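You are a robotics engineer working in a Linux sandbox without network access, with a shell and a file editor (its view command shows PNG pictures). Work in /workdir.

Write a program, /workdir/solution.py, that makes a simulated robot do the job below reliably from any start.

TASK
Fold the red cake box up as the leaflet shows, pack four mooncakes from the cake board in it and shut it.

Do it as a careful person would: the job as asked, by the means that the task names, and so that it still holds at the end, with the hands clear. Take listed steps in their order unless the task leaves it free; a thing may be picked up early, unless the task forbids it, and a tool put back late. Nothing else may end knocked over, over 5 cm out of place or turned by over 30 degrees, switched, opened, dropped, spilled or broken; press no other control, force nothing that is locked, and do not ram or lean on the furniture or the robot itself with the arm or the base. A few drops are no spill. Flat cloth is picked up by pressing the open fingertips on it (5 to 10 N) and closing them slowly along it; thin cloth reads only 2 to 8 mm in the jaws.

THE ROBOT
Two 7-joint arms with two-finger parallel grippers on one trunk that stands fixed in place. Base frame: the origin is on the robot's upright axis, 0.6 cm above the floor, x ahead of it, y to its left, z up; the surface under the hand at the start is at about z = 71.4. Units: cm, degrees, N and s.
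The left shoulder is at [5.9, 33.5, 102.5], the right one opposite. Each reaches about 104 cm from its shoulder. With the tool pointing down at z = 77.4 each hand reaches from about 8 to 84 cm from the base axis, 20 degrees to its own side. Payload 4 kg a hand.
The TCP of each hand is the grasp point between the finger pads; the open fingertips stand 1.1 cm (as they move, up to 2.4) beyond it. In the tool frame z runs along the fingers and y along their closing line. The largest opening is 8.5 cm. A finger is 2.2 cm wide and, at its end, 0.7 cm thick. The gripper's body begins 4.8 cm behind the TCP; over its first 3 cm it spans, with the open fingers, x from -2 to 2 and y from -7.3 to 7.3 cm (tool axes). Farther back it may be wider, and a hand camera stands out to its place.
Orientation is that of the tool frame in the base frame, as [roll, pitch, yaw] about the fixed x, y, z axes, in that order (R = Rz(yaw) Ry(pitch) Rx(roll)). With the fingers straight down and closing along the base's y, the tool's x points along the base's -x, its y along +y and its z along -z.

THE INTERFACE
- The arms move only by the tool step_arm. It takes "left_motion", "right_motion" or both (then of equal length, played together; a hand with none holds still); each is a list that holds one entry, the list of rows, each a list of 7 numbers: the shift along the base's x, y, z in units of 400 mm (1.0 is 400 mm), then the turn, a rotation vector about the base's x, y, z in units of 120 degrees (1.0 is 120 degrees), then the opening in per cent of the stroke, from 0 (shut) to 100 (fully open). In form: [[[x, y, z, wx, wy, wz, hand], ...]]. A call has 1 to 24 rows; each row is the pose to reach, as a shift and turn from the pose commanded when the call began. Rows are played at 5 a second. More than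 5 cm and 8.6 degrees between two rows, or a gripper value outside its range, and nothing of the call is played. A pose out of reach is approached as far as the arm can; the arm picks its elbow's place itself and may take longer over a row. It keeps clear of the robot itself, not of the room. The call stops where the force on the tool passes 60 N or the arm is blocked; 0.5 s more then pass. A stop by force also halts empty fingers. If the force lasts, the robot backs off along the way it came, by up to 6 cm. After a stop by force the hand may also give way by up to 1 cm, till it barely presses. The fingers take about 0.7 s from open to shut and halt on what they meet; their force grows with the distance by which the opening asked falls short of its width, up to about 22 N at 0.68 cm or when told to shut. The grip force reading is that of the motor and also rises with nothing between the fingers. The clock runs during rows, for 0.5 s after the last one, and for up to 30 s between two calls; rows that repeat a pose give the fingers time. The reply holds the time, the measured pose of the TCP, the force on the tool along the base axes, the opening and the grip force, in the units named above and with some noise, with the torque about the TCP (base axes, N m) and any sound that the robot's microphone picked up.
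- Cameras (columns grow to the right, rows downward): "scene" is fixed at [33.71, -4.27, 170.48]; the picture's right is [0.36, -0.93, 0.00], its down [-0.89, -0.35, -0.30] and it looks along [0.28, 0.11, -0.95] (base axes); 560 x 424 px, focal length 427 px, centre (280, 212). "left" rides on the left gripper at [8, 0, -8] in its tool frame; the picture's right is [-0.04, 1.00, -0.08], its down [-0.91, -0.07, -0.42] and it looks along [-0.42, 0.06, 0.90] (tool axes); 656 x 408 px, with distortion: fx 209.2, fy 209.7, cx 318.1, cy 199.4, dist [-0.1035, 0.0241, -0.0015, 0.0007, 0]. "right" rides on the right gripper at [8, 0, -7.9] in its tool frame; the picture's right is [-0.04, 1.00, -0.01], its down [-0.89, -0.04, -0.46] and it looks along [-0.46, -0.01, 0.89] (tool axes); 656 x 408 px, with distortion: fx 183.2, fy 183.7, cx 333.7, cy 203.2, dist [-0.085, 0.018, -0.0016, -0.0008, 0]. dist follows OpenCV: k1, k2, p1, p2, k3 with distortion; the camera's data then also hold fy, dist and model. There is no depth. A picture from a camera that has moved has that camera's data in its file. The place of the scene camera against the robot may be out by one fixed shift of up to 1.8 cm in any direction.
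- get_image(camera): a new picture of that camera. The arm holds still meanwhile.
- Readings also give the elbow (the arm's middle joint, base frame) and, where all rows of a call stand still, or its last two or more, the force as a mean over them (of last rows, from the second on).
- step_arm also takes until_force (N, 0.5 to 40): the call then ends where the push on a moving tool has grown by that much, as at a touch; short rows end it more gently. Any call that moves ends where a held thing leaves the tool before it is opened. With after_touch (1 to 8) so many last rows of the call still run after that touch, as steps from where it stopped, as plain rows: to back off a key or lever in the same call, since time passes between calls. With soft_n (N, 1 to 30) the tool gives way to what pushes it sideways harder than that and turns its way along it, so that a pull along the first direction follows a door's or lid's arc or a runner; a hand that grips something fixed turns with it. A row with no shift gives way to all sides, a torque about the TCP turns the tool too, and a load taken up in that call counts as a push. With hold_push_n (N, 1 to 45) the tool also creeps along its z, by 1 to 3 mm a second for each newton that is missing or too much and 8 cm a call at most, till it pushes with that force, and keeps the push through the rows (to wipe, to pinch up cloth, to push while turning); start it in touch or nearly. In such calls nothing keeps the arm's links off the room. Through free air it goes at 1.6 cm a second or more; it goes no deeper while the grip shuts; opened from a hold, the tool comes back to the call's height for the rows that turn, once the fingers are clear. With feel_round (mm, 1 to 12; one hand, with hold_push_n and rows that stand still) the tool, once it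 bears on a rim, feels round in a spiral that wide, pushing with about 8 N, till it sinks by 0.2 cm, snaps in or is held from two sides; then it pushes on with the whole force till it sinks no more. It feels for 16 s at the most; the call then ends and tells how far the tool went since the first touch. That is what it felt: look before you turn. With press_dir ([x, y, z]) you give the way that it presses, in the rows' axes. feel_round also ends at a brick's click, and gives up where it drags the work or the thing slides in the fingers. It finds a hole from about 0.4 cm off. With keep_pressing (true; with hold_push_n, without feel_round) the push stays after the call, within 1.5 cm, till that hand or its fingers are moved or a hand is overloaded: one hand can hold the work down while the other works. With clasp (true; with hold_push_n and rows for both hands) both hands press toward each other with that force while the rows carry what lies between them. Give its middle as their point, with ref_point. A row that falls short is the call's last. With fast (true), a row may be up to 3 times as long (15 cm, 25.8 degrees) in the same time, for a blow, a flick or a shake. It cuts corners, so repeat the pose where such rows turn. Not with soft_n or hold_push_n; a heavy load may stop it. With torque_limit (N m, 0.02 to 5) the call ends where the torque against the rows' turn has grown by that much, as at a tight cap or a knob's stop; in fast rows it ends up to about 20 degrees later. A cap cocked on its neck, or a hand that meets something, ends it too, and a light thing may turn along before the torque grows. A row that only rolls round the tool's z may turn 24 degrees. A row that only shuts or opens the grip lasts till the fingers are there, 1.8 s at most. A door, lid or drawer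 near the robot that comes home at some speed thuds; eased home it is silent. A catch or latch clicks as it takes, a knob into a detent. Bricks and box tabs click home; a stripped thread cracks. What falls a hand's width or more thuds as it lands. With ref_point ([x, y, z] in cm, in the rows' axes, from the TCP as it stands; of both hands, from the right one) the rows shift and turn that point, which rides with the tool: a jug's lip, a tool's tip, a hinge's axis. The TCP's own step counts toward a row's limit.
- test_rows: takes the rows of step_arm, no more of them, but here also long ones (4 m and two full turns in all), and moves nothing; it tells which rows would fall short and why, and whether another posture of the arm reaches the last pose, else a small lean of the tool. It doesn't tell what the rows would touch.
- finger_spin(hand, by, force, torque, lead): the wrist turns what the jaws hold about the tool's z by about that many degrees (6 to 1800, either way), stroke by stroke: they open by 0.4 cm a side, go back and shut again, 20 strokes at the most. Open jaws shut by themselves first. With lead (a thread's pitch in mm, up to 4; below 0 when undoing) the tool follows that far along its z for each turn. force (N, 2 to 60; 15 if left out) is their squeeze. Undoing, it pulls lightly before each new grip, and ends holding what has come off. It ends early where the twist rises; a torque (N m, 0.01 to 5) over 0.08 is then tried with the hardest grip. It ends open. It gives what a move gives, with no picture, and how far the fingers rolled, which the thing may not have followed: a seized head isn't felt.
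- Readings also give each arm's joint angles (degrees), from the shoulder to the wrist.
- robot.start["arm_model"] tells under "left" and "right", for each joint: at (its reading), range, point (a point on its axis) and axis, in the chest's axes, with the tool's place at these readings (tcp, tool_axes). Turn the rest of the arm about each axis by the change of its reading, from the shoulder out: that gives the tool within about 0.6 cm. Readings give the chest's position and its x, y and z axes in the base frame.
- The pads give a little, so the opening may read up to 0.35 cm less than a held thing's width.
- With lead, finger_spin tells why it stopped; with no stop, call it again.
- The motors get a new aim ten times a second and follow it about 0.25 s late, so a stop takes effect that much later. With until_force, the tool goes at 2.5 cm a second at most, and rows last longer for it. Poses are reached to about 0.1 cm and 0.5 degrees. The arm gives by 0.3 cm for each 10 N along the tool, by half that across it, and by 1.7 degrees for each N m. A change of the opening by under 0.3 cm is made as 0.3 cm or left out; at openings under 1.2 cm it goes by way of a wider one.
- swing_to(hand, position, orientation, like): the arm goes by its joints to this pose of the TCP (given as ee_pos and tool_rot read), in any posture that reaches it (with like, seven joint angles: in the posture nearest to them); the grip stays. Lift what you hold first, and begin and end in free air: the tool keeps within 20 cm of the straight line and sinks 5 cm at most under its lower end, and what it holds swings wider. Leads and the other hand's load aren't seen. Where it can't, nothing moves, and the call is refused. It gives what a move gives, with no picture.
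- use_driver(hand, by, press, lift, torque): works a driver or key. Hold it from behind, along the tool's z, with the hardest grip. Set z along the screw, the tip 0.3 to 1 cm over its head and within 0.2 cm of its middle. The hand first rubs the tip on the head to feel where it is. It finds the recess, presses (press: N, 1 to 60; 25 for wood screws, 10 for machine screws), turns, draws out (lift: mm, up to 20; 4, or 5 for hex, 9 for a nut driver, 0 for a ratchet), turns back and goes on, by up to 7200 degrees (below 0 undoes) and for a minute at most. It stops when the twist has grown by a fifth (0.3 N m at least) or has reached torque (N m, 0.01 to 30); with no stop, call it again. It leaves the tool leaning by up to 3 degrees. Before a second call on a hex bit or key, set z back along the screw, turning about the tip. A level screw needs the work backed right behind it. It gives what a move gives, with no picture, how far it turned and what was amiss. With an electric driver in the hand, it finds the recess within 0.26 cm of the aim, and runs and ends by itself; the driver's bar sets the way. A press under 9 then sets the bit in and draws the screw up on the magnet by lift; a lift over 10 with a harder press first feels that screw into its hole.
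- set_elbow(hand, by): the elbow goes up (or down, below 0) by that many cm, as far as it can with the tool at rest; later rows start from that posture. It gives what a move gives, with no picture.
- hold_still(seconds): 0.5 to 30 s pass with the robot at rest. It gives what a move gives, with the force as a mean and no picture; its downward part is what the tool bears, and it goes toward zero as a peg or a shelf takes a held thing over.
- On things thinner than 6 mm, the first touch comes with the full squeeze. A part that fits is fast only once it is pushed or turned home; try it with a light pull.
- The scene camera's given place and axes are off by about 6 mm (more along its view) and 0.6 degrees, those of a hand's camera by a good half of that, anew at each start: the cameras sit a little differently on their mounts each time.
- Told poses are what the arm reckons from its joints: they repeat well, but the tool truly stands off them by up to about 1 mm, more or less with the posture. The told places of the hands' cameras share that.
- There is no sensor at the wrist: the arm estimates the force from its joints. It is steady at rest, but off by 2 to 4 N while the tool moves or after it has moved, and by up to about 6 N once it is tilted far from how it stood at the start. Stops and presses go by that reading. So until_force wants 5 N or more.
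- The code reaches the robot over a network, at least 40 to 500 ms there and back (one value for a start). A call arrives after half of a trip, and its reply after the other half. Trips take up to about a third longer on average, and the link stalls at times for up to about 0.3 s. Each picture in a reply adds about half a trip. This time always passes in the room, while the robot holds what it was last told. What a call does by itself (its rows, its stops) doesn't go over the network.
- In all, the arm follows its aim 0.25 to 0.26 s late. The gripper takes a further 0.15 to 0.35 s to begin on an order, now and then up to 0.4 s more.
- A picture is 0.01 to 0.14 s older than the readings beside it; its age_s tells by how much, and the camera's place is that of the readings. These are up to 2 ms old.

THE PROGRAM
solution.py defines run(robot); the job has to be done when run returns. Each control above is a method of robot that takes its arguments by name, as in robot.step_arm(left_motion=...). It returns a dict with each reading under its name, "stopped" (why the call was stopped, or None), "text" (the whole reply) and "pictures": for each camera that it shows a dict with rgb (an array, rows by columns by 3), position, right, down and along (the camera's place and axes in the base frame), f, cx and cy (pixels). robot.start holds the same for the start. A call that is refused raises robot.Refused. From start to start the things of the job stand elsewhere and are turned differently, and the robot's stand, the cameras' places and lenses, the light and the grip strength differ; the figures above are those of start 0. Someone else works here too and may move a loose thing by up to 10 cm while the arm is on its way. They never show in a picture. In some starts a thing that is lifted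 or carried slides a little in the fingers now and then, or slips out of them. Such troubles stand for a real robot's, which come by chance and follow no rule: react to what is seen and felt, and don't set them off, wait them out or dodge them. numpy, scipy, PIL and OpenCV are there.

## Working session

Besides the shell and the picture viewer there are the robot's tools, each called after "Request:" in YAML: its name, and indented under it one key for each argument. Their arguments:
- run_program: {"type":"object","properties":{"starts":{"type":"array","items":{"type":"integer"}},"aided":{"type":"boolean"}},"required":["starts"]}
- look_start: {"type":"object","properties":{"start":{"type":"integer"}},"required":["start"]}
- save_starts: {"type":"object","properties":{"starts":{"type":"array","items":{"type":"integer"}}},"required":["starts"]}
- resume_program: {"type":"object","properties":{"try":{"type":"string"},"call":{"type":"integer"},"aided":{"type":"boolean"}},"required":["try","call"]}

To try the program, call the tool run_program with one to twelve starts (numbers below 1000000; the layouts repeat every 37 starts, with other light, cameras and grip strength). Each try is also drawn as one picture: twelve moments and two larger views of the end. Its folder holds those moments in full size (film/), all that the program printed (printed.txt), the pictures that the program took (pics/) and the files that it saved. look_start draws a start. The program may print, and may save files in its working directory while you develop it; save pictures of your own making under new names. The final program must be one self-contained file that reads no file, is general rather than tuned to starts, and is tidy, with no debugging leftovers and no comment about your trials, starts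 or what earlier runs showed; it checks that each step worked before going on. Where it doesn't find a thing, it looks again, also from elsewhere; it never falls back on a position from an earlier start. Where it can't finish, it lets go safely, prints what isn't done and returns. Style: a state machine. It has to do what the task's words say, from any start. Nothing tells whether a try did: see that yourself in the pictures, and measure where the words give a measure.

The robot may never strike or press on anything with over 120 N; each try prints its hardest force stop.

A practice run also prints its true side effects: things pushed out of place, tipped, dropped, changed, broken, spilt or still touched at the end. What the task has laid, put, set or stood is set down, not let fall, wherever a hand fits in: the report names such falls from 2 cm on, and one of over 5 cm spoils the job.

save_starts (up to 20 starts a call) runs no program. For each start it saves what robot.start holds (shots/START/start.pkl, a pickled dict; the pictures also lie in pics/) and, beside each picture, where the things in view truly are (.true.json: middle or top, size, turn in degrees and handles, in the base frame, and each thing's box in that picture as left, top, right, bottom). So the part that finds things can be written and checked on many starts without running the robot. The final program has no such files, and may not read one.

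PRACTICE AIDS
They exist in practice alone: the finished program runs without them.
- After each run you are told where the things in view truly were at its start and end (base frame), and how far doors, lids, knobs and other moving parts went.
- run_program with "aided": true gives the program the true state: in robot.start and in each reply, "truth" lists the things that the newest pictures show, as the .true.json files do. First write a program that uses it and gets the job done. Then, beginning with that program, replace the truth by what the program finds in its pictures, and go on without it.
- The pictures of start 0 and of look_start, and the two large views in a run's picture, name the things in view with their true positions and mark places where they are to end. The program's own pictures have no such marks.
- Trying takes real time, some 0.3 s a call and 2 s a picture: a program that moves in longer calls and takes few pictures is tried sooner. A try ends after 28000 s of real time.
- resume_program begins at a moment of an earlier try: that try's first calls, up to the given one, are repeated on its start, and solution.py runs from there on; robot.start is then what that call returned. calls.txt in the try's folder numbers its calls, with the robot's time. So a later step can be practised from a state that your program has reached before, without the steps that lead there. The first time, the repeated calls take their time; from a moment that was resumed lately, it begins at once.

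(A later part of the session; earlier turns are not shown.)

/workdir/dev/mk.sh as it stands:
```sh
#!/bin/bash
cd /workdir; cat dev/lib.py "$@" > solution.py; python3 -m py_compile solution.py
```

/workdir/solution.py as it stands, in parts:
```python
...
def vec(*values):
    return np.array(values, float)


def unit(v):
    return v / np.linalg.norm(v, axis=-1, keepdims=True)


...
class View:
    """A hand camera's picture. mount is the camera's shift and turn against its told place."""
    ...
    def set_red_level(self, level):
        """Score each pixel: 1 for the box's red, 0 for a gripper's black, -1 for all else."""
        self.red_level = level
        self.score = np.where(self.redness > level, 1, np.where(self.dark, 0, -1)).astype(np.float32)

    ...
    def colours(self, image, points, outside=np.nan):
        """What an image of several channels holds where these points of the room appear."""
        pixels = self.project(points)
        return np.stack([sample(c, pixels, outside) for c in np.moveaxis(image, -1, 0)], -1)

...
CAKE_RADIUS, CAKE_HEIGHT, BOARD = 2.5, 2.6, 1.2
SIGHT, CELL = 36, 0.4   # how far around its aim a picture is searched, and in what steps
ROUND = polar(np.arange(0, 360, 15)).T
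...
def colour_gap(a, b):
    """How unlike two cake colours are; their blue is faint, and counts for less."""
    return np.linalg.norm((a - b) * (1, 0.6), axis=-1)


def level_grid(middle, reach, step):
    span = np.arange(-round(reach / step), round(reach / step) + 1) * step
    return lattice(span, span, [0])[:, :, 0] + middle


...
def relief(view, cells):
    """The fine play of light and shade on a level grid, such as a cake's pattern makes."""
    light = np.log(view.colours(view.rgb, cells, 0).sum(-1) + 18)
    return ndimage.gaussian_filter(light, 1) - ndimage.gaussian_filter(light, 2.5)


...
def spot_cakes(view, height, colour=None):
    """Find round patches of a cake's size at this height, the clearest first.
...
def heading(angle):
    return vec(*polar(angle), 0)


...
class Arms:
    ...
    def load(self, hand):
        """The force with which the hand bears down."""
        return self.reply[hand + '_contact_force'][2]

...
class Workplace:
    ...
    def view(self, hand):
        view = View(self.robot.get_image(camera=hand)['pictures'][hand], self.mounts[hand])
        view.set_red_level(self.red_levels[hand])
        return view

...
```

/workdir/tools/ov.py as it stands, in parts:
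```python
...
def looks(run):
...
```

```bash
cd /workdir && cat src/p9_dev.py && cat mk.sh && cat tools/rim.py && ls runs/109_start166 runs/110_start166 runs/111_start166 && cat runs/109_start166/printed.txt | tail -30
```

```text
# ======================= development hooks
import pickle, os, traceback
np.set_printoptions(precision=2, suppress=True, linewidth=220)
TN = {'front wall': 'front', 'wall top': 'rim', 'inner wall': 'inner', 'back wall': 'back', 'lid flap': 'flap', 'left lid wing': 'left wing', 'right lid wing': 'right wing'}
def short(n): return ''.join(w[0] for w in n.split()).upper() if ' ' in n else n[:2]
class Spy:
    def __init__(s, r): s.r = r; s.start = r.start; s.Refused = r.Refused; s.n = 0; s.th = {}; s.cakes = []; s.pics = []; s.log = []
    def __getattr__(s, k):
        def f(**kw):
            rep = getattr(s.r, k)(**kw); s.n += 1
            if k == 'get_image':
                s.pics.append((kw['camera'], s.n, rep['pictures'][kw['camera']]['position']))
                t = rep.get('truth') or []
                if isinstance(t, dict): t = t.get('things', t)
                s.cakes = [q for q in t if q['name'] == 'mooncake']
                for q in t: n = q['name'].replace('red cake box ', ''); s.th[TN.get(n, n)] = q
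            else:
                s.th = {}; s.pics = []
                t = [l for l in rep['text'].split('\n') if not l.startswith(('left_', 'right_', 'chest', 'time'))]
                t = [l for l in t if re.search('stopped|reach|heard|clear|short|block', l)]
                if t: print(f'   [{s.n}] !!', ' | '.join(t)[:260])
            return rep
        return f
def truth_pose(th):
    PIV = {'left side': (-7.65, 0), 'right side': (7.65, 0), 'front': (0, -8.15), 'back': (0, 8.15)}
    m = [v for k, v in PIV.items() if k in th]; w = [th[k]['pivot'][:2] for k in PIV if k in th]
    if 'red cake box' in th: m.append((0, 0)); w.append(th['red cake box']['centre'][:2])
    if len(m) < 2: return None
    m = np.array(m, float); w = np.array(w); mc = m - m.mean(0); wc = w - w.mean(0)
    a = np.degrees(np.arctan2((mc[:, 0] * wc[:, 1] - mc[:, 1] * wc[:, 0]).sum(), (mc * wc).sum()))
    return vec(*(w.mean(0) - turn(Z, a)[:2, :2] @ m.mean(0)), a)
_look = Workplace.look; _agree = View.agreement; AG = []
def agreement(v, b): a = _agree(v, b); AG.append(a); return a
View.agreement = agreement
def look(self, *hands, **kw):
    r = self.robot; prior = self.box; AG.clear(); r.pics = []; loose = set(self.loose)
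    try: return _look(self, *hands, **kw)
    finally:
        tp = truth_pose(r.th); b = self.box; ang = {k: v['now'] for k, v in r.th.items() if 'now' in v}
        err = '' if tp is None else 'err %s %.1f' % ((b.pose - tp)[:2] @ b.axes[:2, :2], wrap(b['yaw'] - tp[2]))
        show = [k for k in PANELS if k in (kw.get('folds') or ()) or abs(ang.get(k, b[k]) - b[k]) > 8]
        print(f' [{r.n}] look', ''.join(h[0] for h in hands), np.round(b.pose, 1), err, 'ag', np.round(AG, 2), ' '.join(f"{short(k)}={b[k]:.0f}/{ang.get(k, np.nan):.0f}" for k in show), ('TILT %s' % r.th['red cake box']['tilt']) if r.th.get('red cake box', {}).get('tilt') else '')
        r.log.append(dict(n=r.n, pics=r.pics, prior=prior.state, fit=b.state, kw=kw, loose=loose, pose=tp, ang=ang, mounts=dict(self.mounts), levels=dict(self.red_levels)))
Workplace.look = look
_see = Packing.see_cakes
def see_cakes(self):
    r = self.robot; r.pics = []; got = _see(self); T = [vec(*q['centre']) for q in r.cakes]; txt = []
    for c in got:
        q = min(r.cakes, key=lambda q: np.linalg.norm(q['centre'][:2] - c.foot[:2]), default=None)
        txt.append('%s' % np.round(c.foot, 1) if q is None else '%s dD%.1f' % (np.round(c.foot - vec(*q['centre'][:2], q['foot_top_z'][0]), 1), 2 * c.radius - q['size'][0]))
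    print(f' [{r.n}] cakes {len(got)}/{len(T)}', ' '.join(txt), 'IN', *[np.round((t - self.box.origin) @ self.box.axes, 1) for t in T if self.in_box(t)])
    r.log.append(dict(n=r.n, pics=r.pics, fit=self.box.state, cakes=r.cakes, sample=self.sample_cake and tuple(self.sample_cake), mounts=dict(self.mounts), levels=dict(self.red_levels)))
    if CHEAT: got += [Cake(vec(*q['centre'][:2], q['foot_top_z'][0]), 2.3) for q in r.cakes if self.in_box(vec(*q['centre'])) and all(np.linalg.norm(q['centre'][:2] - c.foot[:2]) > 2 for c in got)]
    return got
Packing.see_cakes = see_cakes
CHEAT = False
_sq = Packing.squeezes
def squeezes(self, count):
    print('   sq%d' % count, end=' ')
    try:
        for f in _sq(self, count): print(f, end=' '); yield f
    finally: print()
Packing.squeezes = squeezes
_play = Arms.play
PEEK = set(); NOW = [0]; SHOWN = {}; JOB = []
def play(self, paths, **kw):
    try: return _play(self, paths, **kw)
    finally:
        r = self.robot; b = JOB[0].box
        for h in paths:
            g = self.give(h); q = self.reply[h + '_joint angles']; tip = self.measured(h).tip
            if b: tip, g = (tip - b.origin) @ b.axes, g @ b.axes
            print(f'      .[{r.n}] {h[0]}', np.round(tip, 1), 'give', g, 'rot', np.round(Rotation.from_matrix(self.measured(h).rotation @ self.aim[h].rotation.T).as_rotvec(degrees=True) @ (b.axes if b else np.eye(3)), 1), 'gap', self.opening(h), self.reply[h + '_grip_force'], 'F', np.round(vec(*self.reply[h + '_contact_force']) @ (b.axes if b else np.eye(3))).astype(int), '# q', np.round(q).astype(int), 'el', np.round(self.reply[h + '_elbow']).astype(int))
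        if NOW[0] in PEEK and tip[2] < 10:
            r.get_image(camera=h); t = r.th.get('red cake box', {}); tp = truth_pose(r.th)
            print('      >', '' if tp is None else np.round(np.r_[(tp - b.pose)[:2] @ b.axes[:2, :2], wrap(tp[2] - b['yaw'])], 1), t.get('tilt') or '', ' '.join(f"{short(k)}={v['now']:.0f}" for k, v in sorted(r.th.items()) if 'now' in v and abs(v['now'] - SHOWN.get(k, 0)) > 1.5 and not SHOWN.update({k: v['now']})))
Arms.play = play
_states = Job.states
def states(self):
    acts = _states(self); out = {}
    for i, (k, f) in enumerate(acts.items()):
        def g(i=i, k=k, f=f):
            print(f'=== {i} {k} (after call {self.robot.n})'); snap(self, i); NOW[0] = i
            try: res = f()
            except Setback:
                if i in PEEK: raise RuntimeError(traceback.format_exc().split('\n')[-2]) from None
                raise
            if 'calib' in k or 'map' in k: print('   mounts', self.mounts, self.red_levels, 'z %.2f' % self.box['z'], self.robot.th.get('red cake box', {}).get('centre'), 'edge', self.table.edge)
            return res
        if FROM <= i <= TO: out[k] = g
    return out
def snap(self, i):
    d = {k: v for k, v in vars(self).items() if k not in ('robot', 'arms', 'box', 'table', 'sample_cake')}
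    if not os.path.exists(f'state{i}.pkl'): pickle.dump((d, self.box and self.box.state, self.table and vars(self.table), self.robot.n), open(f'state{i}.pkl', 'wb'))
Job.states = states
def run(robot):
    global FROM, TO, STATE
    spy = Spy(robot); job = Job(spy); JOB.append(job)
    if ':' in STATE:
        def off(c):
            n = pickle.load(open(f'/workdir/runs/{c[0]}/state{c[1]}.pkl', 'rb'))[3]
            t = [float(l.split()[1]) for l in open(f'/workdir/runs/{c[0]}/calls.txt') if l.split()[0] == str(n)]
            return abs(t[0] - robot.start['time_s'])
        c = min((c.split(':') for c in STATE.split(',')), key=off); STATE, FROM, TO = c[0], int(c[1]), int(c[2])
    if STATE:
        d, b, t, spy.n = pickle.load(open(f'/workdir/runs/{STATE}/state{FROM}.pkl', 'rb')); vars(job).update(d); job.box = Box(**b)
        job.in_work = globals().get('IN_WORK', {}) if off((STATE, FROM)) > 1 else job.in_work
        if t: job.table = TableMap.__new__(TableMap); vars(job.table).update(t)
    try: job.run(); snap(job, TO + 1); print('=== end after call', spy.n)
    except Exception: t = traceback.format_exc().split('\n'); print(*t[-2 if 'Setback' in t[-2] else -7:], sep='\n')
    finally:
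        pickle.dump(spy.log, open('looks.pkl', 'wb')); print(' ' * 3000)
#!/bin/bash
# mk.sh            -> final program ; mk.sh FROM TO [STATE] [TRIES] -> with dev hooks
cd /workdir
if [ -z "$1" ]; then cat src/p[0-8]_*.py > solution.py; else cat src/p[0-9]_*.py > solution.py; echo "FROM, TO, STATE = $1, $2, '$3'" >> solution.py; echo "PEEK = [$4]" >> solution.py; fi
python3 -m py_compile solution.py
import pickle,glob
exec(''.join(open(f).read() for f in sorted(glob.glob('/workdir/src/p[0-8]_*.py'))))
from PIL import Image
np.set_printoptions(precision=2,suppress=True)
shots,mounts,levels,b=pickle.load(open('/workdir/runs/111_start166/shots.pkl','rb'))
d=pickle.load(open('/workdir/runs/110_start166/looks.pkl','rb'))
colour=[e['sample'] for e in d if e.get('sample')][0][1]
def flutes(view, middle):
    cells = level_grid(middle, 2.5, CELL / 3)
    slopes = np.stack(np.gradient(relief(view, cells)), -1)[np.linalg.norm(cells - middle, axis=-1) < 1.2]
    _, spread, axes = np.linalg.svd(unit(slopes + 1e-9), full_matrices=False)
    return spread[0]/spread[1], axes[1]
im=Image.new('RGB',(1200,480))
for i,(p,T) in enumerate(shots):
    v=View(p,mounts['right']); v.set_red_level(levels['right'])
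    out=[]
    for patch in spot_cakes(v,b['z']+2.5,colour):
        t=min(T,key=lambda q:np.linalg.norm(q['centre'][:2]-patch.place[:2]))
        k,a=flutes(v,patch.place); f,r=measure_cake(v,vec(*patch.place[:2],b['z']+0.3))
        out.append(f"z{t['centre'][2]-b['z']:.1f} e{np.round(patch.place[:2]-t['centre'][:2],1)} k{k:.1f} a{np.degrees(np.arctan2(a[1],a[0]))%180:.0f} r{r:.1f} {int(patch.patterned)}")
    c=vec(56.2,3,74.7)
    print(i,' | '.join(sorted(out)), [int(is_patterned(v,c+s*1.3*Y+0.5*Z)) for s in (1,-1)])
    if i<10:
        x,y=v.project(c).astype(int); im.paste(Image.fromarray(np.asarray(p['rgb'],np.uint8)).crop((x-50,y-50,x+50,y+50)).resize((240,240),Image.LANCZOS),(i%5*240,i//5*240))
im.save('/workdir/v/a.png')
runs/109_start166:
calls.txt
film
film.png
pics
printed.txt
solution.py

runs/110_start166:
calls.txt
film
film.png
looks.pkl
pics
printed.txt
solution.py
state0.pkl
state1.pkl
state10.pkl
state11.pkl
state12.pkl
state13.pkl
state14.pkl
state15.pkl
state16.pkl
state17.pkl
state18.pkl
state19.pkl
state2.pkl
state20.pkl
state3.pkl
state4.pkl
state5.pkl
state6.pkl
state7.pkl
state8.pkl
state9.pkl

runs/111_start166:
calls.txt
film
film.png
pics
printed.txt
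shots.pkl
solution.py
Setback at "pack the cakes": the cake is not between the fingers
Setback at "pack the cakes": the cake is not between the fingers
Setback at "pack the cakes": the cake slips out of a firm grip
Setback at "pack the cakes": the cake slips out of a firm grip
Setback at "pack the cakes": the cake slips out of a firm grip
Setback at "pack the cakes": the cake slips out of a firm grip
Setback at "pack the cakes": the cake slips out of a firm grip
Not done: pack the cakes; shut the lid
```

```bash
cd /workdir && cat src/p0_base.py && cat src/p3_arms.py
```

```text
"""Fold the red cake box as its leaflet shows, pack four mooncakes in it and shut it.

The job is a state machine (class Job). Each state looks, acts and looks again; it names the
next state only when the pictures show that its step has worked. The box is followed by fitting
a hinged model of its panels to its red outline in the hand cameras' pictures.

Units are cm, degrees and N. The box frame has its origin on the table under the middle of the
box's floor, with x to the right, y toward the lid and z up.
"""
import collections
import itertools
import re
from functools import partial
from operator import itemgetter

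import cv2
import numpy as np
from scipy import ndimage, optimize, sparse
from scipy.sparse import csgraph
from scipy.spatial.transform import Rotation

X, Y, Z = np.eye(3)
LEFT, RIGHT = 'left', 'right'
OTHER = {LEFT: RIGHT, RIGHT: LEFT}
SIGN = {LEFT: -1, RIGHT: 1}
first = itemgetter(0)


class Setback(Exception):
    """A step did not work; it may be tried again."""


def require(condition, complaint):
    if not condition:
        raise Setback(complaint)


# ---------------------------------------------------------------------------------- geometry

def vec(*values):
    return np.array(values, float)


def unit(v):
    return v / np.linalg.norm(v, axis=-1, keepdims=True)


def polar(angle):
    return vec(np.cos(np.radians(angle)), np.sin(np.radians(angle)))


def turn(axis, angle):
    return Rotation.from_rotvec(unit(axis) * np.radians(angle)).as_matrix()


def wrap(angle):
    return (angle + 180) % 360 - 180


def placed(points, poses):
    """Points (n, 2) of the box frame on the table (m, n, 2), for poses (m, 3) of x, y, yaw."""
    poses = np.atleast_2d(poses)
    cos, sin = polar(poses[:, 2])[:, :, None]
    x, y = np.asarray(points, float).T[:2]
    return np.stack([poses[:, :1] + cos * x - sin * y, poses[:, 1:2] + sin * x + cos * y], -1)


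def lattice(*axes):
    return np.stack(np.meshgrid(*axes, indexing='ij'), -1).astype(float)


def along_outline(corners, spacing):
    """Evenly spaced points on a polygon's edges, with the direction of the edge at each."""
    corners = np.asarray(corners, float)
    points, directions = [], []
    for a, b in zip(corners, np.roll(corners, -1, 0)):
        count = max(1, round(np.linalg.norm(b - a) / spacing))
        points += [a + (b - a) * (i + 0.5) / count for i in range(count)]
        directions += [unit(b - a)] * count
    return np.array(points), np.array(directions)


# ----------------------------------------------------------------------------- the box model

CARD = 0.3
WALL = 4.3
SIDE_X, END_Y, EAR_Y, WING_X = 7.65, 8.15, 7.83, 7.22
LID = 15.3


def cut_pattern():
    """The panels as they lie flat: name -> (parent, point on hinge, hinge axis, corners)."""
    def both_sides(*half):
        return [*half, *[(-x, y) for x, y in reversed(half)]]

    lid_y = END_Y + WALL
    flap_y = lid_y + LID
    panels = {
        'floor': (None, (0, 0), X, both_sides((SIDE_X, -END_Y), (SIDE_X, END_Y))),
        'front': ('floor', (0, -END_Y), -X, both_sides((7.75, -12.47), (7.75, -END_Y))),
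        'rim': ('front', (0, -12.47), -X, both_sides((7.75, -13.16), (7.75, -12.47))),
        'inner': ('rim', (0, -13.16), -X, both_sides(
            (2.4, -17.1), (2.6, -17.4), (5.9, -17.4), (6.1, -17.1), (7.1, -17.1), (7.4, -13.16))),
        'back': ('floor', (0, END_Y), X, both_sides((7.75, END_Y), (7.75, lid_y))),
        'lid': ('back', (0, lid_y), X, both_sides((7.3, lid_y), (7.3, flap_y))),
        'flap': ('lid', (0, flap_y), X, both_sides((6.7, flap_y), (5.6, 31.2))),
    }
    for side, s in SIGN.items():
        def part(parent, hinge, axis, *corners):
            return parent, (s * hinge[0], hinge[1]), axis, [(s * x, y) for x, y in corners]

        wall = side + ' side'
        panels[wall] = part('floor', (SIDE_X, 0), -s * Y,
                            (SIDE_X, -EAR_Y), (12, -EAR_Y), (12, EAR_Y), (SIDE_X, EAR_Y))
        panels[side + ' front ear'] = part(wall, (0, -EAR_Y), -X, (8, -EAR_Y), (11.8, -EAR_Y),
                                           (11.8, -12.2), (10.9, -13.25), (8, -13.25))
        panels[side + ' back ear'] = part(wall, (0, EAR_Y), X, (8, EAR_Y), (11.8, EAR_Y),
                                          (11.8, 11.7), (10.9, 12.75), (8, 12.75))
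        panels[side + ' wing'] = part('lid', (WING_X, 0), -s * Y, (WING_X, 13.1), (9.4, 14.6),
                                      (10.65, 17), (10.65, 25.7), (WING_X, 27.1))
    return panels


PANELS = cut_pattern()
RIMS = {name: along_outline(panel[3], 0.8) for name, panel in PANELS.items()}


class Box:
    """Where the box stands (x, y, z of the table, yaw) and how far each crease is folded."""

    def __init__(self, **state):
        self.state = {**dict.fromkeys(PANELS, 0.0), **state}
        self.pose = vec(self['x'], self['y'], self['yaw'])
        self.origin = vec(self['x'], self['y'], self['z'])
        self.axes = turn(Z, self['yaw'])
        self.ex, self.ey = self.axes.T[:2]

    def __getitem__(self, key):
        return self.state[key]

    def changed(self, changes):
        return Box(**{**self.state, **dict(changes)})

    def moved_to(self, pose):
        return self.changed(zip(('x', 'y', 'yaw'), pose))

    def point(self, x, y, z):
        return self.origin + self.axes @ (x, y, z)

    def panel_frames(self):
        """For each panel the rotation and shift that take it from the flat pattern to its place."""
        frames = {None: (self.axes, self.point(0, 0, CARD / 2))}
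        folds = Rotation.from_rotvec([p[2] * np.radians(self[n]) for n, p in PANELS.items()])
        for (name, (parent, hinge, _, _)), fold in zip(PANELS.items(), folds.as_matrix()):
            rotation, shift = frames[parent]
            pivot = vec(*hinge, 0)
            frames[name] = rotation @ fold, shift + rotation @ (pivot - fold @ pivot)
        return frames

    def rims(self, eye):
        """Points round that face of each panel which the eye sees, and the edges' directions."""
        frames = self.panel_frames()
        points, directions = [], []
        for name, (flat, along) in RIMS.items():
            rotation, shift = frames[name]
            normal = rotation[:, 2] * np.sign(rotation[:, 2] @ (eye - shift))
            points.append(flat @ rotation.T[:2] + shift + normal * CARD / 2)
            directions.append(along @ rotation.T[:2])
        return points, directions


# ---------------------------------------------------------------------------------- the arms

NEAR, REACH = 26, 70.5  # how near to the shoulder and how far from it the wrist may come
HAND_LENGTH = 31.0      # from the wrist to the TCP
FINGER_HALF = 1.1       # half the width of a finger
FINGER_THICKNESS = 0.7
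STROKE = 8.5


class Pose(collections.namedtuple('Pose', 'tip rotation gap', defaults=[0.0])):
    """A hand's pose, told by the point between its fingertips, and its opening."""

    @staticmethod
    def finger_length(gap):
        """How far the fingertips stand beyond the TCP; the fingers swing on links."""
        return np.sqrt(5.749 ** 2 - (gap / 2 - 0.55) ** 2) - 3.27

    @classmethod
    def by_corner(cls, point, rotation, side, gap=0.0):
        """The pose that has the fingertips' edge on the tool's +x or -x side at point."""
        return cls(point - side * FINGER_HALF * rotation[:, 0], rotation, gap)

    @property
    def tcp(self):
        return self.tip - self.rotation[:, 2] * self.finger_length(self.gap)

    def shifted(self, by):
        return self._replace(tip=self.tip + by)

    def opened(self, gap):
        """The same TCP with another opening."""
        return Pose(self.tcp + self.rotation[:, 2] * self.finger_length(gap), self.rotation, gap)


def upright(camera_side):
    """The tool pointing down, with its camera to that side."""
    return np.column_stack([camera_side, np.cross(-Z, camera_side), -Z])


def leaning(rotation, toward, angle):
    return turn(np.cross(Z, toward), angle) @ rotation


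def heading(angle):
    return vec(*polar(angle), 0)


def attitude(rotation):
    """A hand's rotation as its lean about x and y from pointing down, and its camera's azimuth."""
    axis = np.cross(-Z, rotation[:, 2]) + 1e-9 * X
    lean = np.degrees(np.arccos(np.clip(-rotation[2, 2], -1, 1)))
    camera_side = turn(axis, -lean) @ rotation[:, 0]
    return vec(*unit(axis)[:2] * lean, np.degrees(np.arctan2(camera_side[1], camera_side[0])))


def from_attitude(lean_x, lean_y, azimuth):
    return Rotation.from_rotvec((lean_x, lean_y, 0), degrees=True).as_matrix() @ upright(heading(azimuth))


class Slipped(Setback):
    """What was carried has left the fingers."""


class OutOfReach(Setback):
    """An arm fell short of a pose."""


class Arms:
    """Moves the hands through poses and keeps track of what each was last told."""

    MIDDLE_AZIMUTH = {LEFT: 315, RIGHT: 45}     # with the last joint in the middle of its range
    ELBOW_OUT = [-15, 30, -45, 85, 20, 75, 145]

    def __init__(self, robot):
        self.robot = robot
        self.reply = start = robot.start
        self.clicks = 0
        self.aim = {h: Pose(None, None, min(start[h + '_finger_gap'], STROKE)) for h in OTHER}
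        self.aim = {h: self.measured(h) for h in OTHER}
        self.shoulders = {h: start['chest position'] + start['arm_model'][h]['point'][1] @ vec(*start['chest axes'])
                          for h in OTHER}

    def measured(self, hand):
        rotation = Rotation.from_euler('xyz', self.reply[hand + '_tool_rot'], degrees=True).as_matrix()
        gap = self.aim[hand].gap
        return Pose(self.reply[hand + '_ee_pos'] + rotation[:, 2] * Pose.finger_length(gap), rotation, gap)

    def give(self, hand):
        """How far the hand is pushed off its aim; it gives about 1 cm for 20 N."""
        return self.measured(hand).tcp - self.aim[hand].tcp

    def load(self, hand):
        """The force with which the hand bears down."""
        return self.reply[hand + '_contact_force'][2]

    def opening(self, hand):
        return self.reply[hand + '_finger_gap']

    def squeeze(self, hand):
        return self.reply[hand + '_grip_force']

    def strain(self, hand, point, rotation):
        """By how much the wrist would be too far from the shoulder, or too near to it."""
        wrist = point - rotation[:, 2] * (HAND_LENGTH + Pose.finger_length(0))
        distance = np.linalg.norm(wrist - self.shoulders[hand])
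        return max(distance - REACH, NEAR - distance, 0)

    def in_reach(self, hand, point, rotation, axis=None):
        """The rotation, turned about axis by no more than the arm needs to reach the point."""
        if axis is None:
            axis = np.cross(Z, point - self.shoulders[hand])
        angles = np.radians(sorted(range(-45, 46), key=abs))
        options = Rotation.from_rotvec(np.outer(angles, unit(axis))).as_matrix() @ rotation
        return min(options, key=lambda r: self.strain(hand, point, r))

    def reaching(self, hand, point, rotation, side=0, axis=None):
        """A pose within reach that has the fingertips' middle, or an edge of them, at point."""
        return Pose.by_corner(point, self.in_reach(hand, point, rotation, axis), side)

    def rows(self, hand, poses, step=4.0, least=1):
        """Poses from the hand's aim through the given ones, at most step apart."""
        rows, last = [], self.aim[hand]
        for pose in poses:
            start = last.opened(pose.gap)
            twist = Rotation.from_matrix(pose.rotation @ start.rotation.T).as_rotvec()
            way = max(np.linalg.norm(pose.tip - start.tip) / step, np.degrees(np.linalg.norm(twist)) / 8)
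            count = max(least, int(np.ceil(way - 1e-6)))
            rows += [Pose(start.tip + (pose.tip - start.tip) * t,
                          Rotation.from_rotvec(twist * t).as_matrix() @ start.rotation, pose.gap)
                     for t in np.arange(1, count + 1) / count]
            last = pose
        return rows

    def encode(self, hand, pose):
        aim = self.aim[hand]
        twist = Rotation.from_matrix(pose.rotation @ aim.rotation.T).as_rotvec(degrees=True)
        return np.r_[(pose.tcp - aim.tcp) / 40, twist / 120, np.clip(pose.gap / STROKE, 0, 1) * 100].tolist()

    def play(self, paths, carrying=False, **options):
        """Play rows for one hand or both. With until_force, tell whether it ended at a touch."""
        while any(paths.values()):
            count = min(24, max(map(len, paths.values())))
            batch = {h: (rows + rows[-1:] * count)[:count] for h, rows in paths.items() if rows}
            self.reply = self.robot.step_arm(
                **{h + '_motion': [[self.encode(h, row) for row in rows]] for h, rows in batch.items()}, **options)
            self.clicks += self.reply['text'].count('click')
            self.aim.update({h: rows[-1] for h, rows in batch.items()})
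            stop = self.reply['stopped']
            if not stop and 'out of reach' not in self.reply['text']:
                paths = {h: rows[count:] for h, rows in paths.items()}
                continue
            row = re.search(r'row (\d+)', stop or '')
            played = int(np.clip(int(row.group(1)), 1, count)) if row else count
            self.aim.update({h: rows[played - 1] for h, rows in batch.items()})
            rest = {h: [self.aim[h], *paths.get(h, [])[played:]] for h in OTHER}
            self.aim.update({h: self.measured(h) for h in (OTHER if stop else batch)})
            if stop and 'left the tool' in stop:
                if carrying:
                    raise Slipped('it slipped out of the fingers')
                paths = {h: self.rows(h, poses) for h, poses in rest.items()}
            elif stop and 'until_force' in options:
                return True
            else:
                raise Setback(stop) if stop else OutOfReach('a pose is out of reach')
        return False

    def move(self, hand, *poses, step=4.0, dwell=0, **options):
        return self.play({hand: self.rows(hand, poses + poses[-1:] * dwell, step)}, **options)

    def move_both(self, poses, count):
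        """Move both hands, each to its pose, in the same rows."""
        self.play({hand: self.rows(hand, [pose], least=count) for hand, pose in poses.items()})

    def travel(self, hand, goal, *poses, step=4.0):
        """Move through free air, turning the wrist the way round that it can go."""
        start, middle = self.aim[hand], self.MIDDLE_AZIMUTH[hand]
        before, after = attitude(start.rotation), attitude(goal.rotation)
        by_joint = middle + SIGN[hand] * self.reply[hand + '_joint angles'][-1]
        before[2], after[2] = by_joint + wrap(before[2] - by_joint), middle + wrap(after[2] - middle)
        count = 1 + int(np.linalg.norm(after - before) / 30)
        way = [Pose(start.tip + (goal.tip - start.tip) * t, from_attitude(*before + (after - before) * t), goal.gap)
               for t in np.arange(1, count) / count]
        poses = goal, *poses
        try:
            self.move(hand, *way, *poses, step=step)
        except OutOfReach:
            self.raise_elbow(hand)
            self.move(hand, *poses, step=step)
        if np.linalg.norm(self.give(hand)) > 0.18:
            self.aim[hand] = self.measured(hand)
            self.move(hand, poses[-1], step=step)
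        require(np.linalg.norm(self.give(hand)) <= 0.35, f'something is in the way of the {hand} hand')

    def swing(self, hand, pose):
        """Go to a pose by the joints, so that the arm ends with its elbow out."""
        self.grip(hand, pose.gap)
        self.reply = self.robot.swing_to(
            hand=hand, position=pose.tcp.tolist(), like=self.ELBOW_OUT,
            orientation=Rotation.from_matrix(pose.rotation).as_euler('xyz', degrees=True).tolist())
        self.aim[hand] = self.measured(hand)

    def raise_elbow(self, hand):
        self.reply = self.robot.set_elbow(hand=hand, by=25)

    def grip(self, hand, gap, dwell=3):
        self.move(hand, self.aim[hand].opened(gap), dwell=dwell)

    def wait(self, seconds):
        self.reply = self.robot.hold_still(seconds=seconds)
```

```bash
cd /workdir && sed -n 1,95p src/p1_vision.py && grep -n "cakes " runs/110_start166/printed.txt | cut -c1-260 | tail -42
```

```text
# ------------------------------------------------------------------------------------ vision

class View:
    """A hand camera's picture. mount is the camera's shift and turn against its told place."""

    def __init__(self, picture, mount):
        self.rgb = np.asarray(picture['rgb'], np.float32)
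        self.told = vec(*picture['position']), vec(*(picture[k] for k in ('right', 'down', 'along')))
        self.focal = vec(picture['f'], picture['fy'])
        self.centre = vec(picture['cx'], picture['cy'])
        self.dist = k1, k2, _, _, k3 = vec(*picture['dist'])
        r2 = np.arange(0, 18, 0.1)  # the lens model folds back on itself far outside the picture
        self.widest = r2[np.minimum.accumulate(np.polyval([7 * k3, 5 * k2, 3 * k1, 1], r2)) > 0.3].max()
        self.set_mount(mount)
        red, green, blue = np.log(cv2.GaussianBlur(self.rgb, (0, 0), 0.7) + 6).transpose(2, 0, 1)
        self.chroma = np.stack([red - green, blue - green], -1)
        self.redness = self.chroma @ np.float32([1, 0.25])
        self.dark = np.maximum(red, green) < np.percentile(red, 80) - 0.85
        self.set_red_level(0.65)

    def set_mount(self, mount):
        position, axes = self.told
        self.eye = position + mount[:3] @ axes
        self.axes = Rotation.from_rotvec(np.radians(mount[3:])).as_matrix() @ axes

    def set_red_level(self, level):
        """Score each pixel: 1 for the box's red, 0 for a gripper's black, -1 for all else."""
        self.red_level = level
        self.score = np.where(self.redness > level, 1, np.where(self.dark, 0, -1)).astype(np.float32)

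    def project(self, points):
        local = (points - self.eye) @ self.axes.T
        x, y = np.moveaxis(local[..., :2] / np.maximum(local[..., 2:], 0.5), -1, 0).clip(-3, 3)
        k1, k2, p1, p2, k3 = self.dist
        r2 = np.minimum(x * x + y * y, self.widest)
        gain = 1 + r2 * (k1 + r2 * (k2 + r2 * k3))
        bent = [x * gain + 2 * p1 * x * y + p2 * (r2 + 2 * x * x),
                y * gain + 2 * p2 * x * y + p1 * (r2 + 2 * y * y)]
        return np.stack(bent, -1) * self.focal + self.centre

    def aimed_at(self, height):
        """Where the camera's axis comes down to this height."""
        return self.eye + self.axes[2] * (height - self.eye[2]) / self.axes[2, 2]

    def colours(self, image, points, outside=np.nan):
        """What an image of several channels holds where these points of the room appear."""
        pixels = self.project(points)
        return np.stack([sample(c, pixels, outside) for c in np.moveaxis(image, -1, 0)], -1)

    def silhouette(self, box):
        mask = np.zeros(self.score.shape, np.uint8)
        for rim in box.rims(self.eye)[0]:
            cv2.fillPoly(mask, [np.round(self.project(rim) * 8).astype(np.int32)], 1, shift=3)
        return mask.astype(np.float32)

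    def outline(self, box):
        """The model's rim points that lie on its silhouette: index, pixel and outward normal."""
        points, directions = map(np.vstack, box.rims(self.eye))
        pixels = self.project(points)
        normals = unit(self.project(points + 0.05 * directions) - pixels + 1e-9)[:, ::-1] * (1, -1)
        steps = vec(-8, -2.5, 2.5, 8)[:, None, None]
        covered = sample(self.silhouette(box), pixels + steps * normals, np.nan)
        step = covered[:2].mean(0) - covered[2:].mean(0)
        index = np.flatnonzero(abs(step) > 0.8)
        return index, pixels[index], normals[index] * np.sign(step[index, None])

    def match_edges(self, box, span):
        """Pair the model's outline with the nearest red edges, up to span pixels away.

        Gives index, edge pixel and normal of each pair, and how many points lie in plain sight.
        """
        index, pixels, normals = self.outline(box)
        steps = np.arange(-span - 3, span + 4.0)
        lines = pixels[:, None] + steps[:, None] * normals[:, None]
        over = sample(self.redness, lines, np.nan) - self.red_level
        dark = sample(self.dark.astype(np.float32), lines, 1) > 0.5
        crossing = ((over[:, :-5] > 0) & (over[:, 2:-3] > 0) & (over[:, 3:-2] <= 0)
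                    & (over[:, 5:] <= 0) & ~dark[:, 5:])
        at = np.where(crossing, abs(steps[2:-3] + 0.5), np.inf).argmin(1) + 2
        rows = np.flatnonzero(crossing.any(1))
        inner, outer = over[rows, at[rows]], over[rows, at[rows] + 1]
        offset = steps[at[rows]] + inner / (inner - outer)
        in_sight = np.count_nonzero(~dark[:, span + 6] | crossing.any(1))
        return index[rows], pixels[rows] + offset[:, None] * normals[rows], normals[rows], in_sight

    def misfit(self, box, match):
        index, edges, normals, _ = match
        pixels = self.project(np.vstack(box.rims(self.eye)[0])[index])
        return ((pixels - edges) * normals).sum(1)

    def agreement(self, box):
        """The share of the model's visible outline that lies on a red edge of the picture."""
        match = self.match_edges(box, 4)
        return np.count_nonzero(abs(self.misfit(box, match)) < 3) / max(match[3], 25)

305:=== 18 bring the box to the cakes (after call 321)
306:=== 19 pack the cakes (after call 321)
310: [325] cakes 4/4 [ 0.2 -0.2  0. ] dD-0.6 [ 0.2 -0.1  0. ] dD-0.7 [ 0.1 -0.2  0. ] dD-0.7 [ 0.2 -0.2  0. ] dD-0.6 IN
312: [327] cakes 4/4 [ 0.2 -0.   0. ] dD-0.7 [ 0.1 -0.1  0. ] dD-0.6 [ 0.2 -0.1  0. ] dD-0.6 [ 0.2 -0.2  0. ] dD-0.7 IN
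314: [329] cakes 3/4 [ 0.2 -0.1  0. ] dD-0.6 [ 0.1 -0.1  0. ] dD-0.6 [ 0.2 -0.1  0. ] dD-0.7 IN
366:=== 19 pack the cakes (after call 410)
370: [414] cakes 1/4 [ 0.1  0.1 -0.1] dD0.0 IN [-3.3  3.5  1.7]
372: [416] cakes 4/4 [ 0.1 -0.1  0. ] dD-0.6 [ 0.2 -0.   0. ] dD-0.7 [ 0.1 -0.1  0. ] dD-0.6 [-0.   0.2 -0.1] dD-0.4 IN [-3.3  3.5  1.7]
375: [419] cakes 3/4 [ 0.2 -0.1  0. ] dD-0.7 [ 0.2 -0.2  0. ] dD-0.6 [ 0.1 -0.3  0. ] dD-0.8 IN [-3.3  3.5  1.7]
377: [421] cakes 2/4 [ 0.2 -0.2  0. ] dD-0.6 [ 0.4 -0.6  0. ] dD-1.2 IN [-3.3  3.5  1.7]
444:=== 19 pack the cakes (after call 547)
448: [551] cakes 2/4 [ 0.2 -0.1 -0.1] dD-0.1 [ 0.1  0.  -0.1] dD0.0 IN [-3.3  3.5  1.7] [3.2 3.3 1.7]
450: [553] cakes 4/4 [ 0.3 -0.2  0. ] dD-0.7 [ 0.2 -0.2  0. ] dD-0.6 [ 0.  -0.1 -0.1] dD-0.4 [ 0.1  0.1 -0.1] dD-0.3 IN [-3.3  3.5  1.7] [3.2 3.3 1.7]
452: [555] cakes 2/4 [ 0.1 -0.2  0. ] dD-0.6 [ 0.1 -0.1  0. ] dD-0.5 IN [-3.3  3.5  1.7] [3.2 3.3 1.7]
454: [557] cakes 2/4 [ 0.1 -0.1  0. ] dD-0.5 [ 0.  -0.2  0. ] dD-0.6 IN [-3.3  3.5  1.7] [3.2 3.3 1.7]
502:=== 19 pack the cakes (after call 633)
506: [637] cakes 3/4 [ 0.2 -0.2 -0.1] dD-0.0 [ 0.2 -0.1 -0.1] dD0.0 [ 0.1 -0.  -0.1] dD0.0 IN [-3.2  3.5  1.7] [3.3 3.4 1.7] [-3.1 -2.9  1.7]
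508: [639] cakes 4/4 [ 0.2 -0.1  0. ] dD-0.7 [-0.   0.  -0.1] dD-0.4 [-0.   0.3 -0.1] dD-0.4 [-0.1  0.1 -0.1] dD-0.4 IN [-3.2  3.5  1.7] [3.3 3.4 1.7] [-3.1 -2.9  1.7]
510: [641] cakes 1/4 [ 0.1 -0.2  0. ] dD-0.6 IN [-3.2  3.5  1.7] [3.3 3.4 1.7] [-3.1 -2.9  1.7]
512: [643] cakes 1/4 [ 0.1 -0.2  0. ] dD-0.6 IN [-3.2  3.5  1.7] [3.3 3.4 1.7] [-3.1 -2.9  1.7]
577:=== 19 pack the cakes (after call 768)
581: [772] cakes 4/4 [ 0.2 -0.1 -0.1] dD-0.1 [ 0.2 -0.1 -0.1] dD-0.0 [ 0.2 -0.1 -0.1] dD0.0 [ 0.1  0.  -0.1] dD0.0 IN [-3.3  3.4  1.7] [3.2 3.4 1.7] [-3.1 -3.   1.7] [ 3.3 -3.1  1.7]
```

View /workdir/runs/111_start166/film.png

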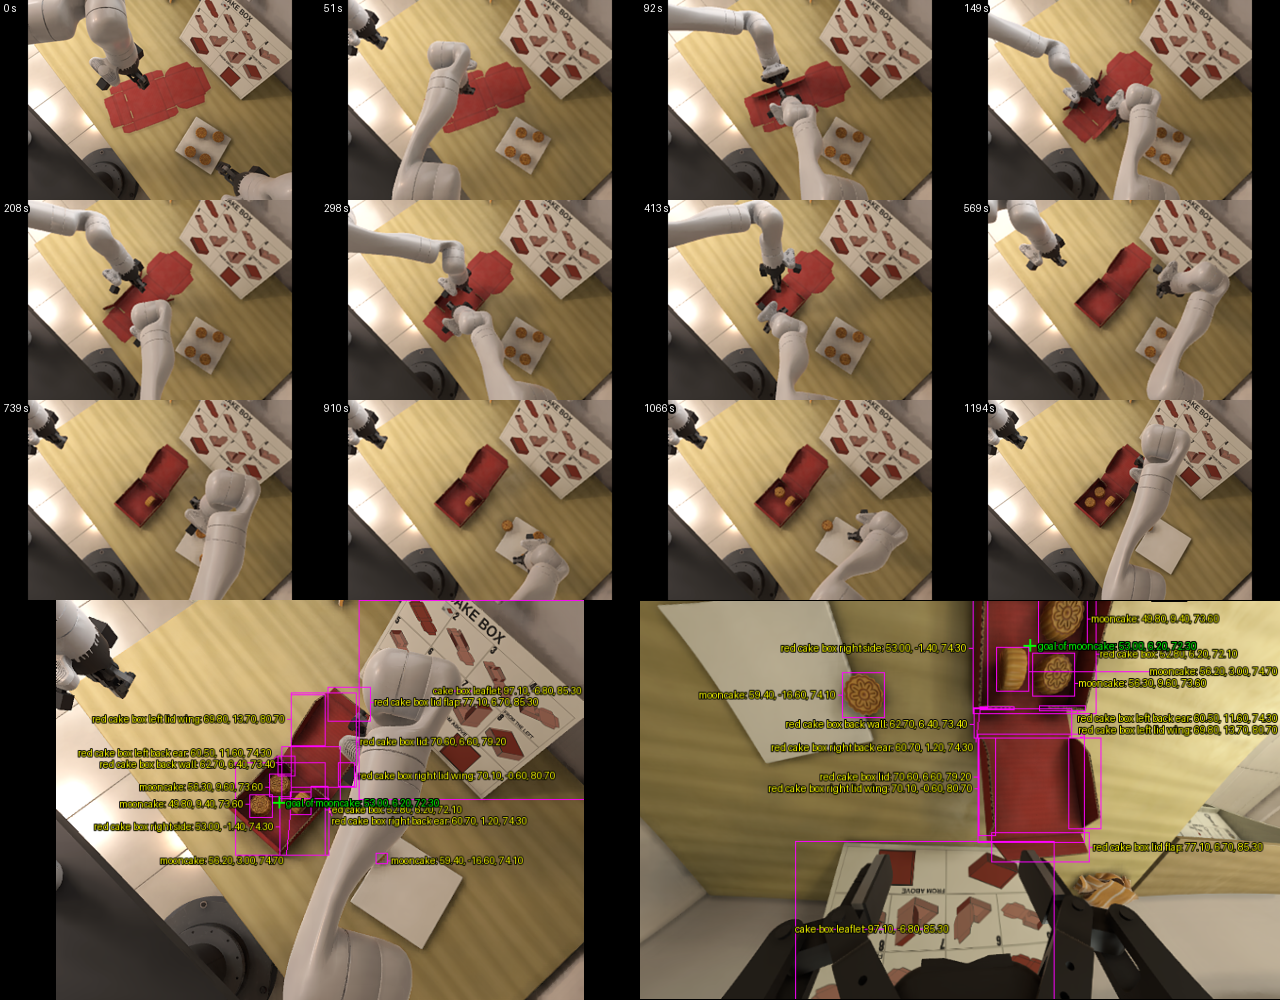

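```bash
cd /workdir && cmp solution.py v/final_109.py && cat > tools/rim2.py <<'E'
import pickle,glob,time
exec(''.join(open(f).read() for f in sorted(glob.glob('/workdir/v/src_109/p[0-8]_*.py'))))
from PIL import Image
np.set_printoptions(precision=2,suppress=True)
shots,mounts,levels,b=pickle.load(open('/workdir/runs/111_start166/shots.pkl','rb'))
d=pickle.load(open('/workdir/runs/110_start166/looks.pkl','rb'))
sample_=[e['sample'] for e in d if e.get('sample')][0]; colour=sample_[1]; board=np.median(sample_[2],0)

def match_outline(view, middle, axis, colour):
    ray = unit(middle - view.eye)
    across = unit(np.cross(ray, X))
    spokes = ROUND @ vec(across, np.cross(ray, across))
    support = (CAKE_RADIUS-0.15) * np.linalg.norm(np.cross(spokes, axis), axis=1) + CAKE_HEIGHT / 2 * abs(spokes @ axis)
    reach = (support / np.maximum(ROUND @ ROUND.T, 0.01)).min(1)
    places = level_grid(middle, 1.2, 0.15).reshape(-1, 3)
    inner, outer = (np.clip(colour_gap(view.colours(view.chroma, places[:, None] + (reach[:, None] + by) * spokes, 9), colour)/0.3, 0.4, 1) for by in (-0.3, 0.3))
    score = (outer - inner).mean(1)/0.6
    return score.max(), places[score > score.max() - 0.03].mean(0), axis

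def face(view, top, axis):
    flat = level_grid(0 * Z, 2.5, CELL / 3)
    cells = top + flat[..., :2] @ vec(Z, np.cross(Z, axis))
    return np.median(abs(relief(view, cells)[np.linalg.norm(flat, axis=-1) < 1.5]))
for i,(p,T) in enumerate(shots):
    v=View(p,mounts['right']); v.set_red_level(levels['right'])
    out=[]
    for patch in spot_cakes(v,b['z']+2.5,colour):
        t=min(T,key=lambda q:np.linalg.norm(q['centre'][:2]-patch.place[:2]))
        t0=time.time()
        up=match_outline(v,patch.place,Z,colour)
        s,c,a=max((match_outline(v,patch.place,heading(az),colour) for az in range(0,180,10)),key=first)
        like=np.linalg.norm(patch.surroundings - board, axis=1) < 0.15
        out.append(f"z{t['centre'][2]-b['z']:.1f} up{up[0]:.2f} rim{s:.2f} e{np.round(c[:2]-t['centre'][:2],1)} a{np.degrees(np.arctan2(a[1],a[0]))%180:.0f}"+(f" B{like.mean():.2f}{like@ROUND/24}" if like.any() else ''))
    c=vec(56.2,3,74.7)
    print(i,np.round(v.eye-c),' | '.join(sorted(out)), [round(face(v,c+s*1.3*Y,Y)*1000) for s in (1,-1)])
print(T)
E
python3 tools/rim2.py
```

```text
0 [-6.  6. 19.] z1.7 up0.84 rim0.68 e[-0.3  0.2] a160 | z1.7 up0.99 rim0.56 e[ 0.1 -0.1] a120 | z2.8 up0.60 rim0.98 e[ 0.3 -0.3] a90 [39, 29]
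1 [-0.  8. 19.] z1.7 up0.89 rim0.73 e[ 0.3 -0. ] a10 | z1.7 up0.99 rim0.58 e[ 0.7 -0.2] a150 | z2.2 up0.84 rim0.90 e[0.3 0.6] a40 B0.33[-0.08  0.11] | z2.8 up0.65 rim0.98 e[ 0.3 -0.5] a90 [45, 21]
2 [-0. 13. 15.] z1.7 up0.67 rim0.94 e[0.2 0.2] a110 | z1.7 up0.68 rim0.93 e[0.4 0.2] a90 | z2.2 up0.18 rim0.33 e[0.1 2.9] a170 B0.33[-0.11  0.19] | z2.8 up0.93 rim0.97 e[ 0.4 -0.5] a70 [40, 27]
3 [-0.  2. 26.] z1.7 up0.90 rim0.68 e[ 0.5 -0.4] a150 | z1.7 up0.92 rim0.60 e[ 0.1 -0.1] a60 | z2.2 up0.63 rim0.83 e[0.3 0.4] a50 B0.54[-0.08  0.31] | z2.8 up0.49 rim0.98 e[ 0.2 -0.3] a90 [15, 23]
4 [ 6.  6. 18.] z1.7 up0.78 rim0.90 e[ 0.5 -0.2] a30 | z1.7 up0.96 rim0.68 e[ 0.5 -0.3] a150 | z2.8 up0.60 rim0.97 e[ 0.1 -0.5] a100 [27, 16]
5 [ 8.  0. 18.] z1.7 up0.63 rim0.83 e[ 0.5 -0.4] a110 B0.04[ 0.02 -0.04] | z1.7 up0.64 rim0.85 e[ 0.2 -0.3] a150 | z2.2 up0.84 rim0.91 e[0.4 0.3] a130 B0.29[-0.1   0.15] | z2.8 up0.52 rim0.94 e[-0.1 -0.3] a90 [9, 19]
6 [ 6. -6. 18.] z1.7 up0.51 rim0.68 e[ 0.1 -0.3] a70 | z1.7 up0.62 rim0.72 e[ 0.3 -0.4] a90 | z2.8 up0.54 rim0.77 e[-0.1  0.3] a90 [25, 12]
7 [ 0. -8. 19.] z1.7 up0.46 rim0.60 e[-0.1 -0.4] a70 | z1.7 up0.56 rim0.64 e[ 0.2 -0.5] a160 | z2.8 up0.57 rim0.63 e[-0.   0.4] a70 [18, 18]
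8 [  0. -13.  14.] z1.7 up0.35 rim0.43 e[ 0.1 -0.3] a50 | z1.7 up0.42 rim0.41 e[ 0.9 -1.2] a0 | z2.8 up0.44 rim0.42 e[0.  3.2] a90 [27, 17]
9 [ 0. -2. 25.] z1.7 up0.69 rim0.86 e[-0.1 -0. ] a100 | z1.7 up0.73 rim0.79 e[ 0.1 -0.1] a130 | z2.8 up0.48 rim0.95 e[0.1 0.1] a90 [21, 14]
10 [ 12. -19.  18.] z1.7 up0.30 rim0.39 e[0.7 0.5] a20 | z1.7 up0.41 rim0.43 e[ 0.2 -0.3] a60 | z2.2 up0.77 rim0.83 e[ 0.3 -0.2] a160 B0.42[-0.04  0.31] | z2.8 up0.34 rim0.37 e[ 0.  -0.7] a170 [41, 22]
11 [ -2. -21.  29.] z1.7 up0.45 rim0.46 e[-0.1 -1. ] a40 | z1.7 up0.46 rim0.51 e[-0.  -1.1] a150 | z2.2 up0.90 rim0.58 e[-0.2 -0.1] a30 B0.33[-0.04  0.27] | z2.8 up0.57 rim0.58 e[0.  0.4] a80 [23, 22]
12 [  5. -10.  28.] z1.7 up0.59 rim0.74 e[-0.  -0.3] a70 | z2.2 up0.75 rim0.79 e[0.1 0.3] a80 B0.46[-0.08  0.31] | z2.8 up0.59 rim0.66 e[-0.   0.1] a90 [24, 19]
[{'name': 'mooncake', 'centre': [56.2, 3.0, 74.7], 'size': [4.9, 4.9, 2.6], 'yaw': 2.0, 'tilt': 90, 'foot_top_z': [71.9, 77.6]}, {'name': 'mooncake', 'centre': [59.4, -16.6, 74.1], 'size': [4.9, 4.9, 2.6], 'yaw': 9.0, 'tilt': 22, 'foot_top_z': [71.9, 76.2]}, {'name': 'mooncake', 'centre': [56.3, 9.6, 73.6], 'size': [4.9, 4.9, 2.6], 'yaw': 57.0, 'tilt': 0, 'foot_top_z': [72.3, 74.9]}, {'name': 'mooncake', 'centre': [49.8, 9.4, 73.6], 'size': [4.9, 4.9, 2.6], 'yaw': -27.0, 'tilt': 0, 'foot_top_z': [72.3, 74.9]}]
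```

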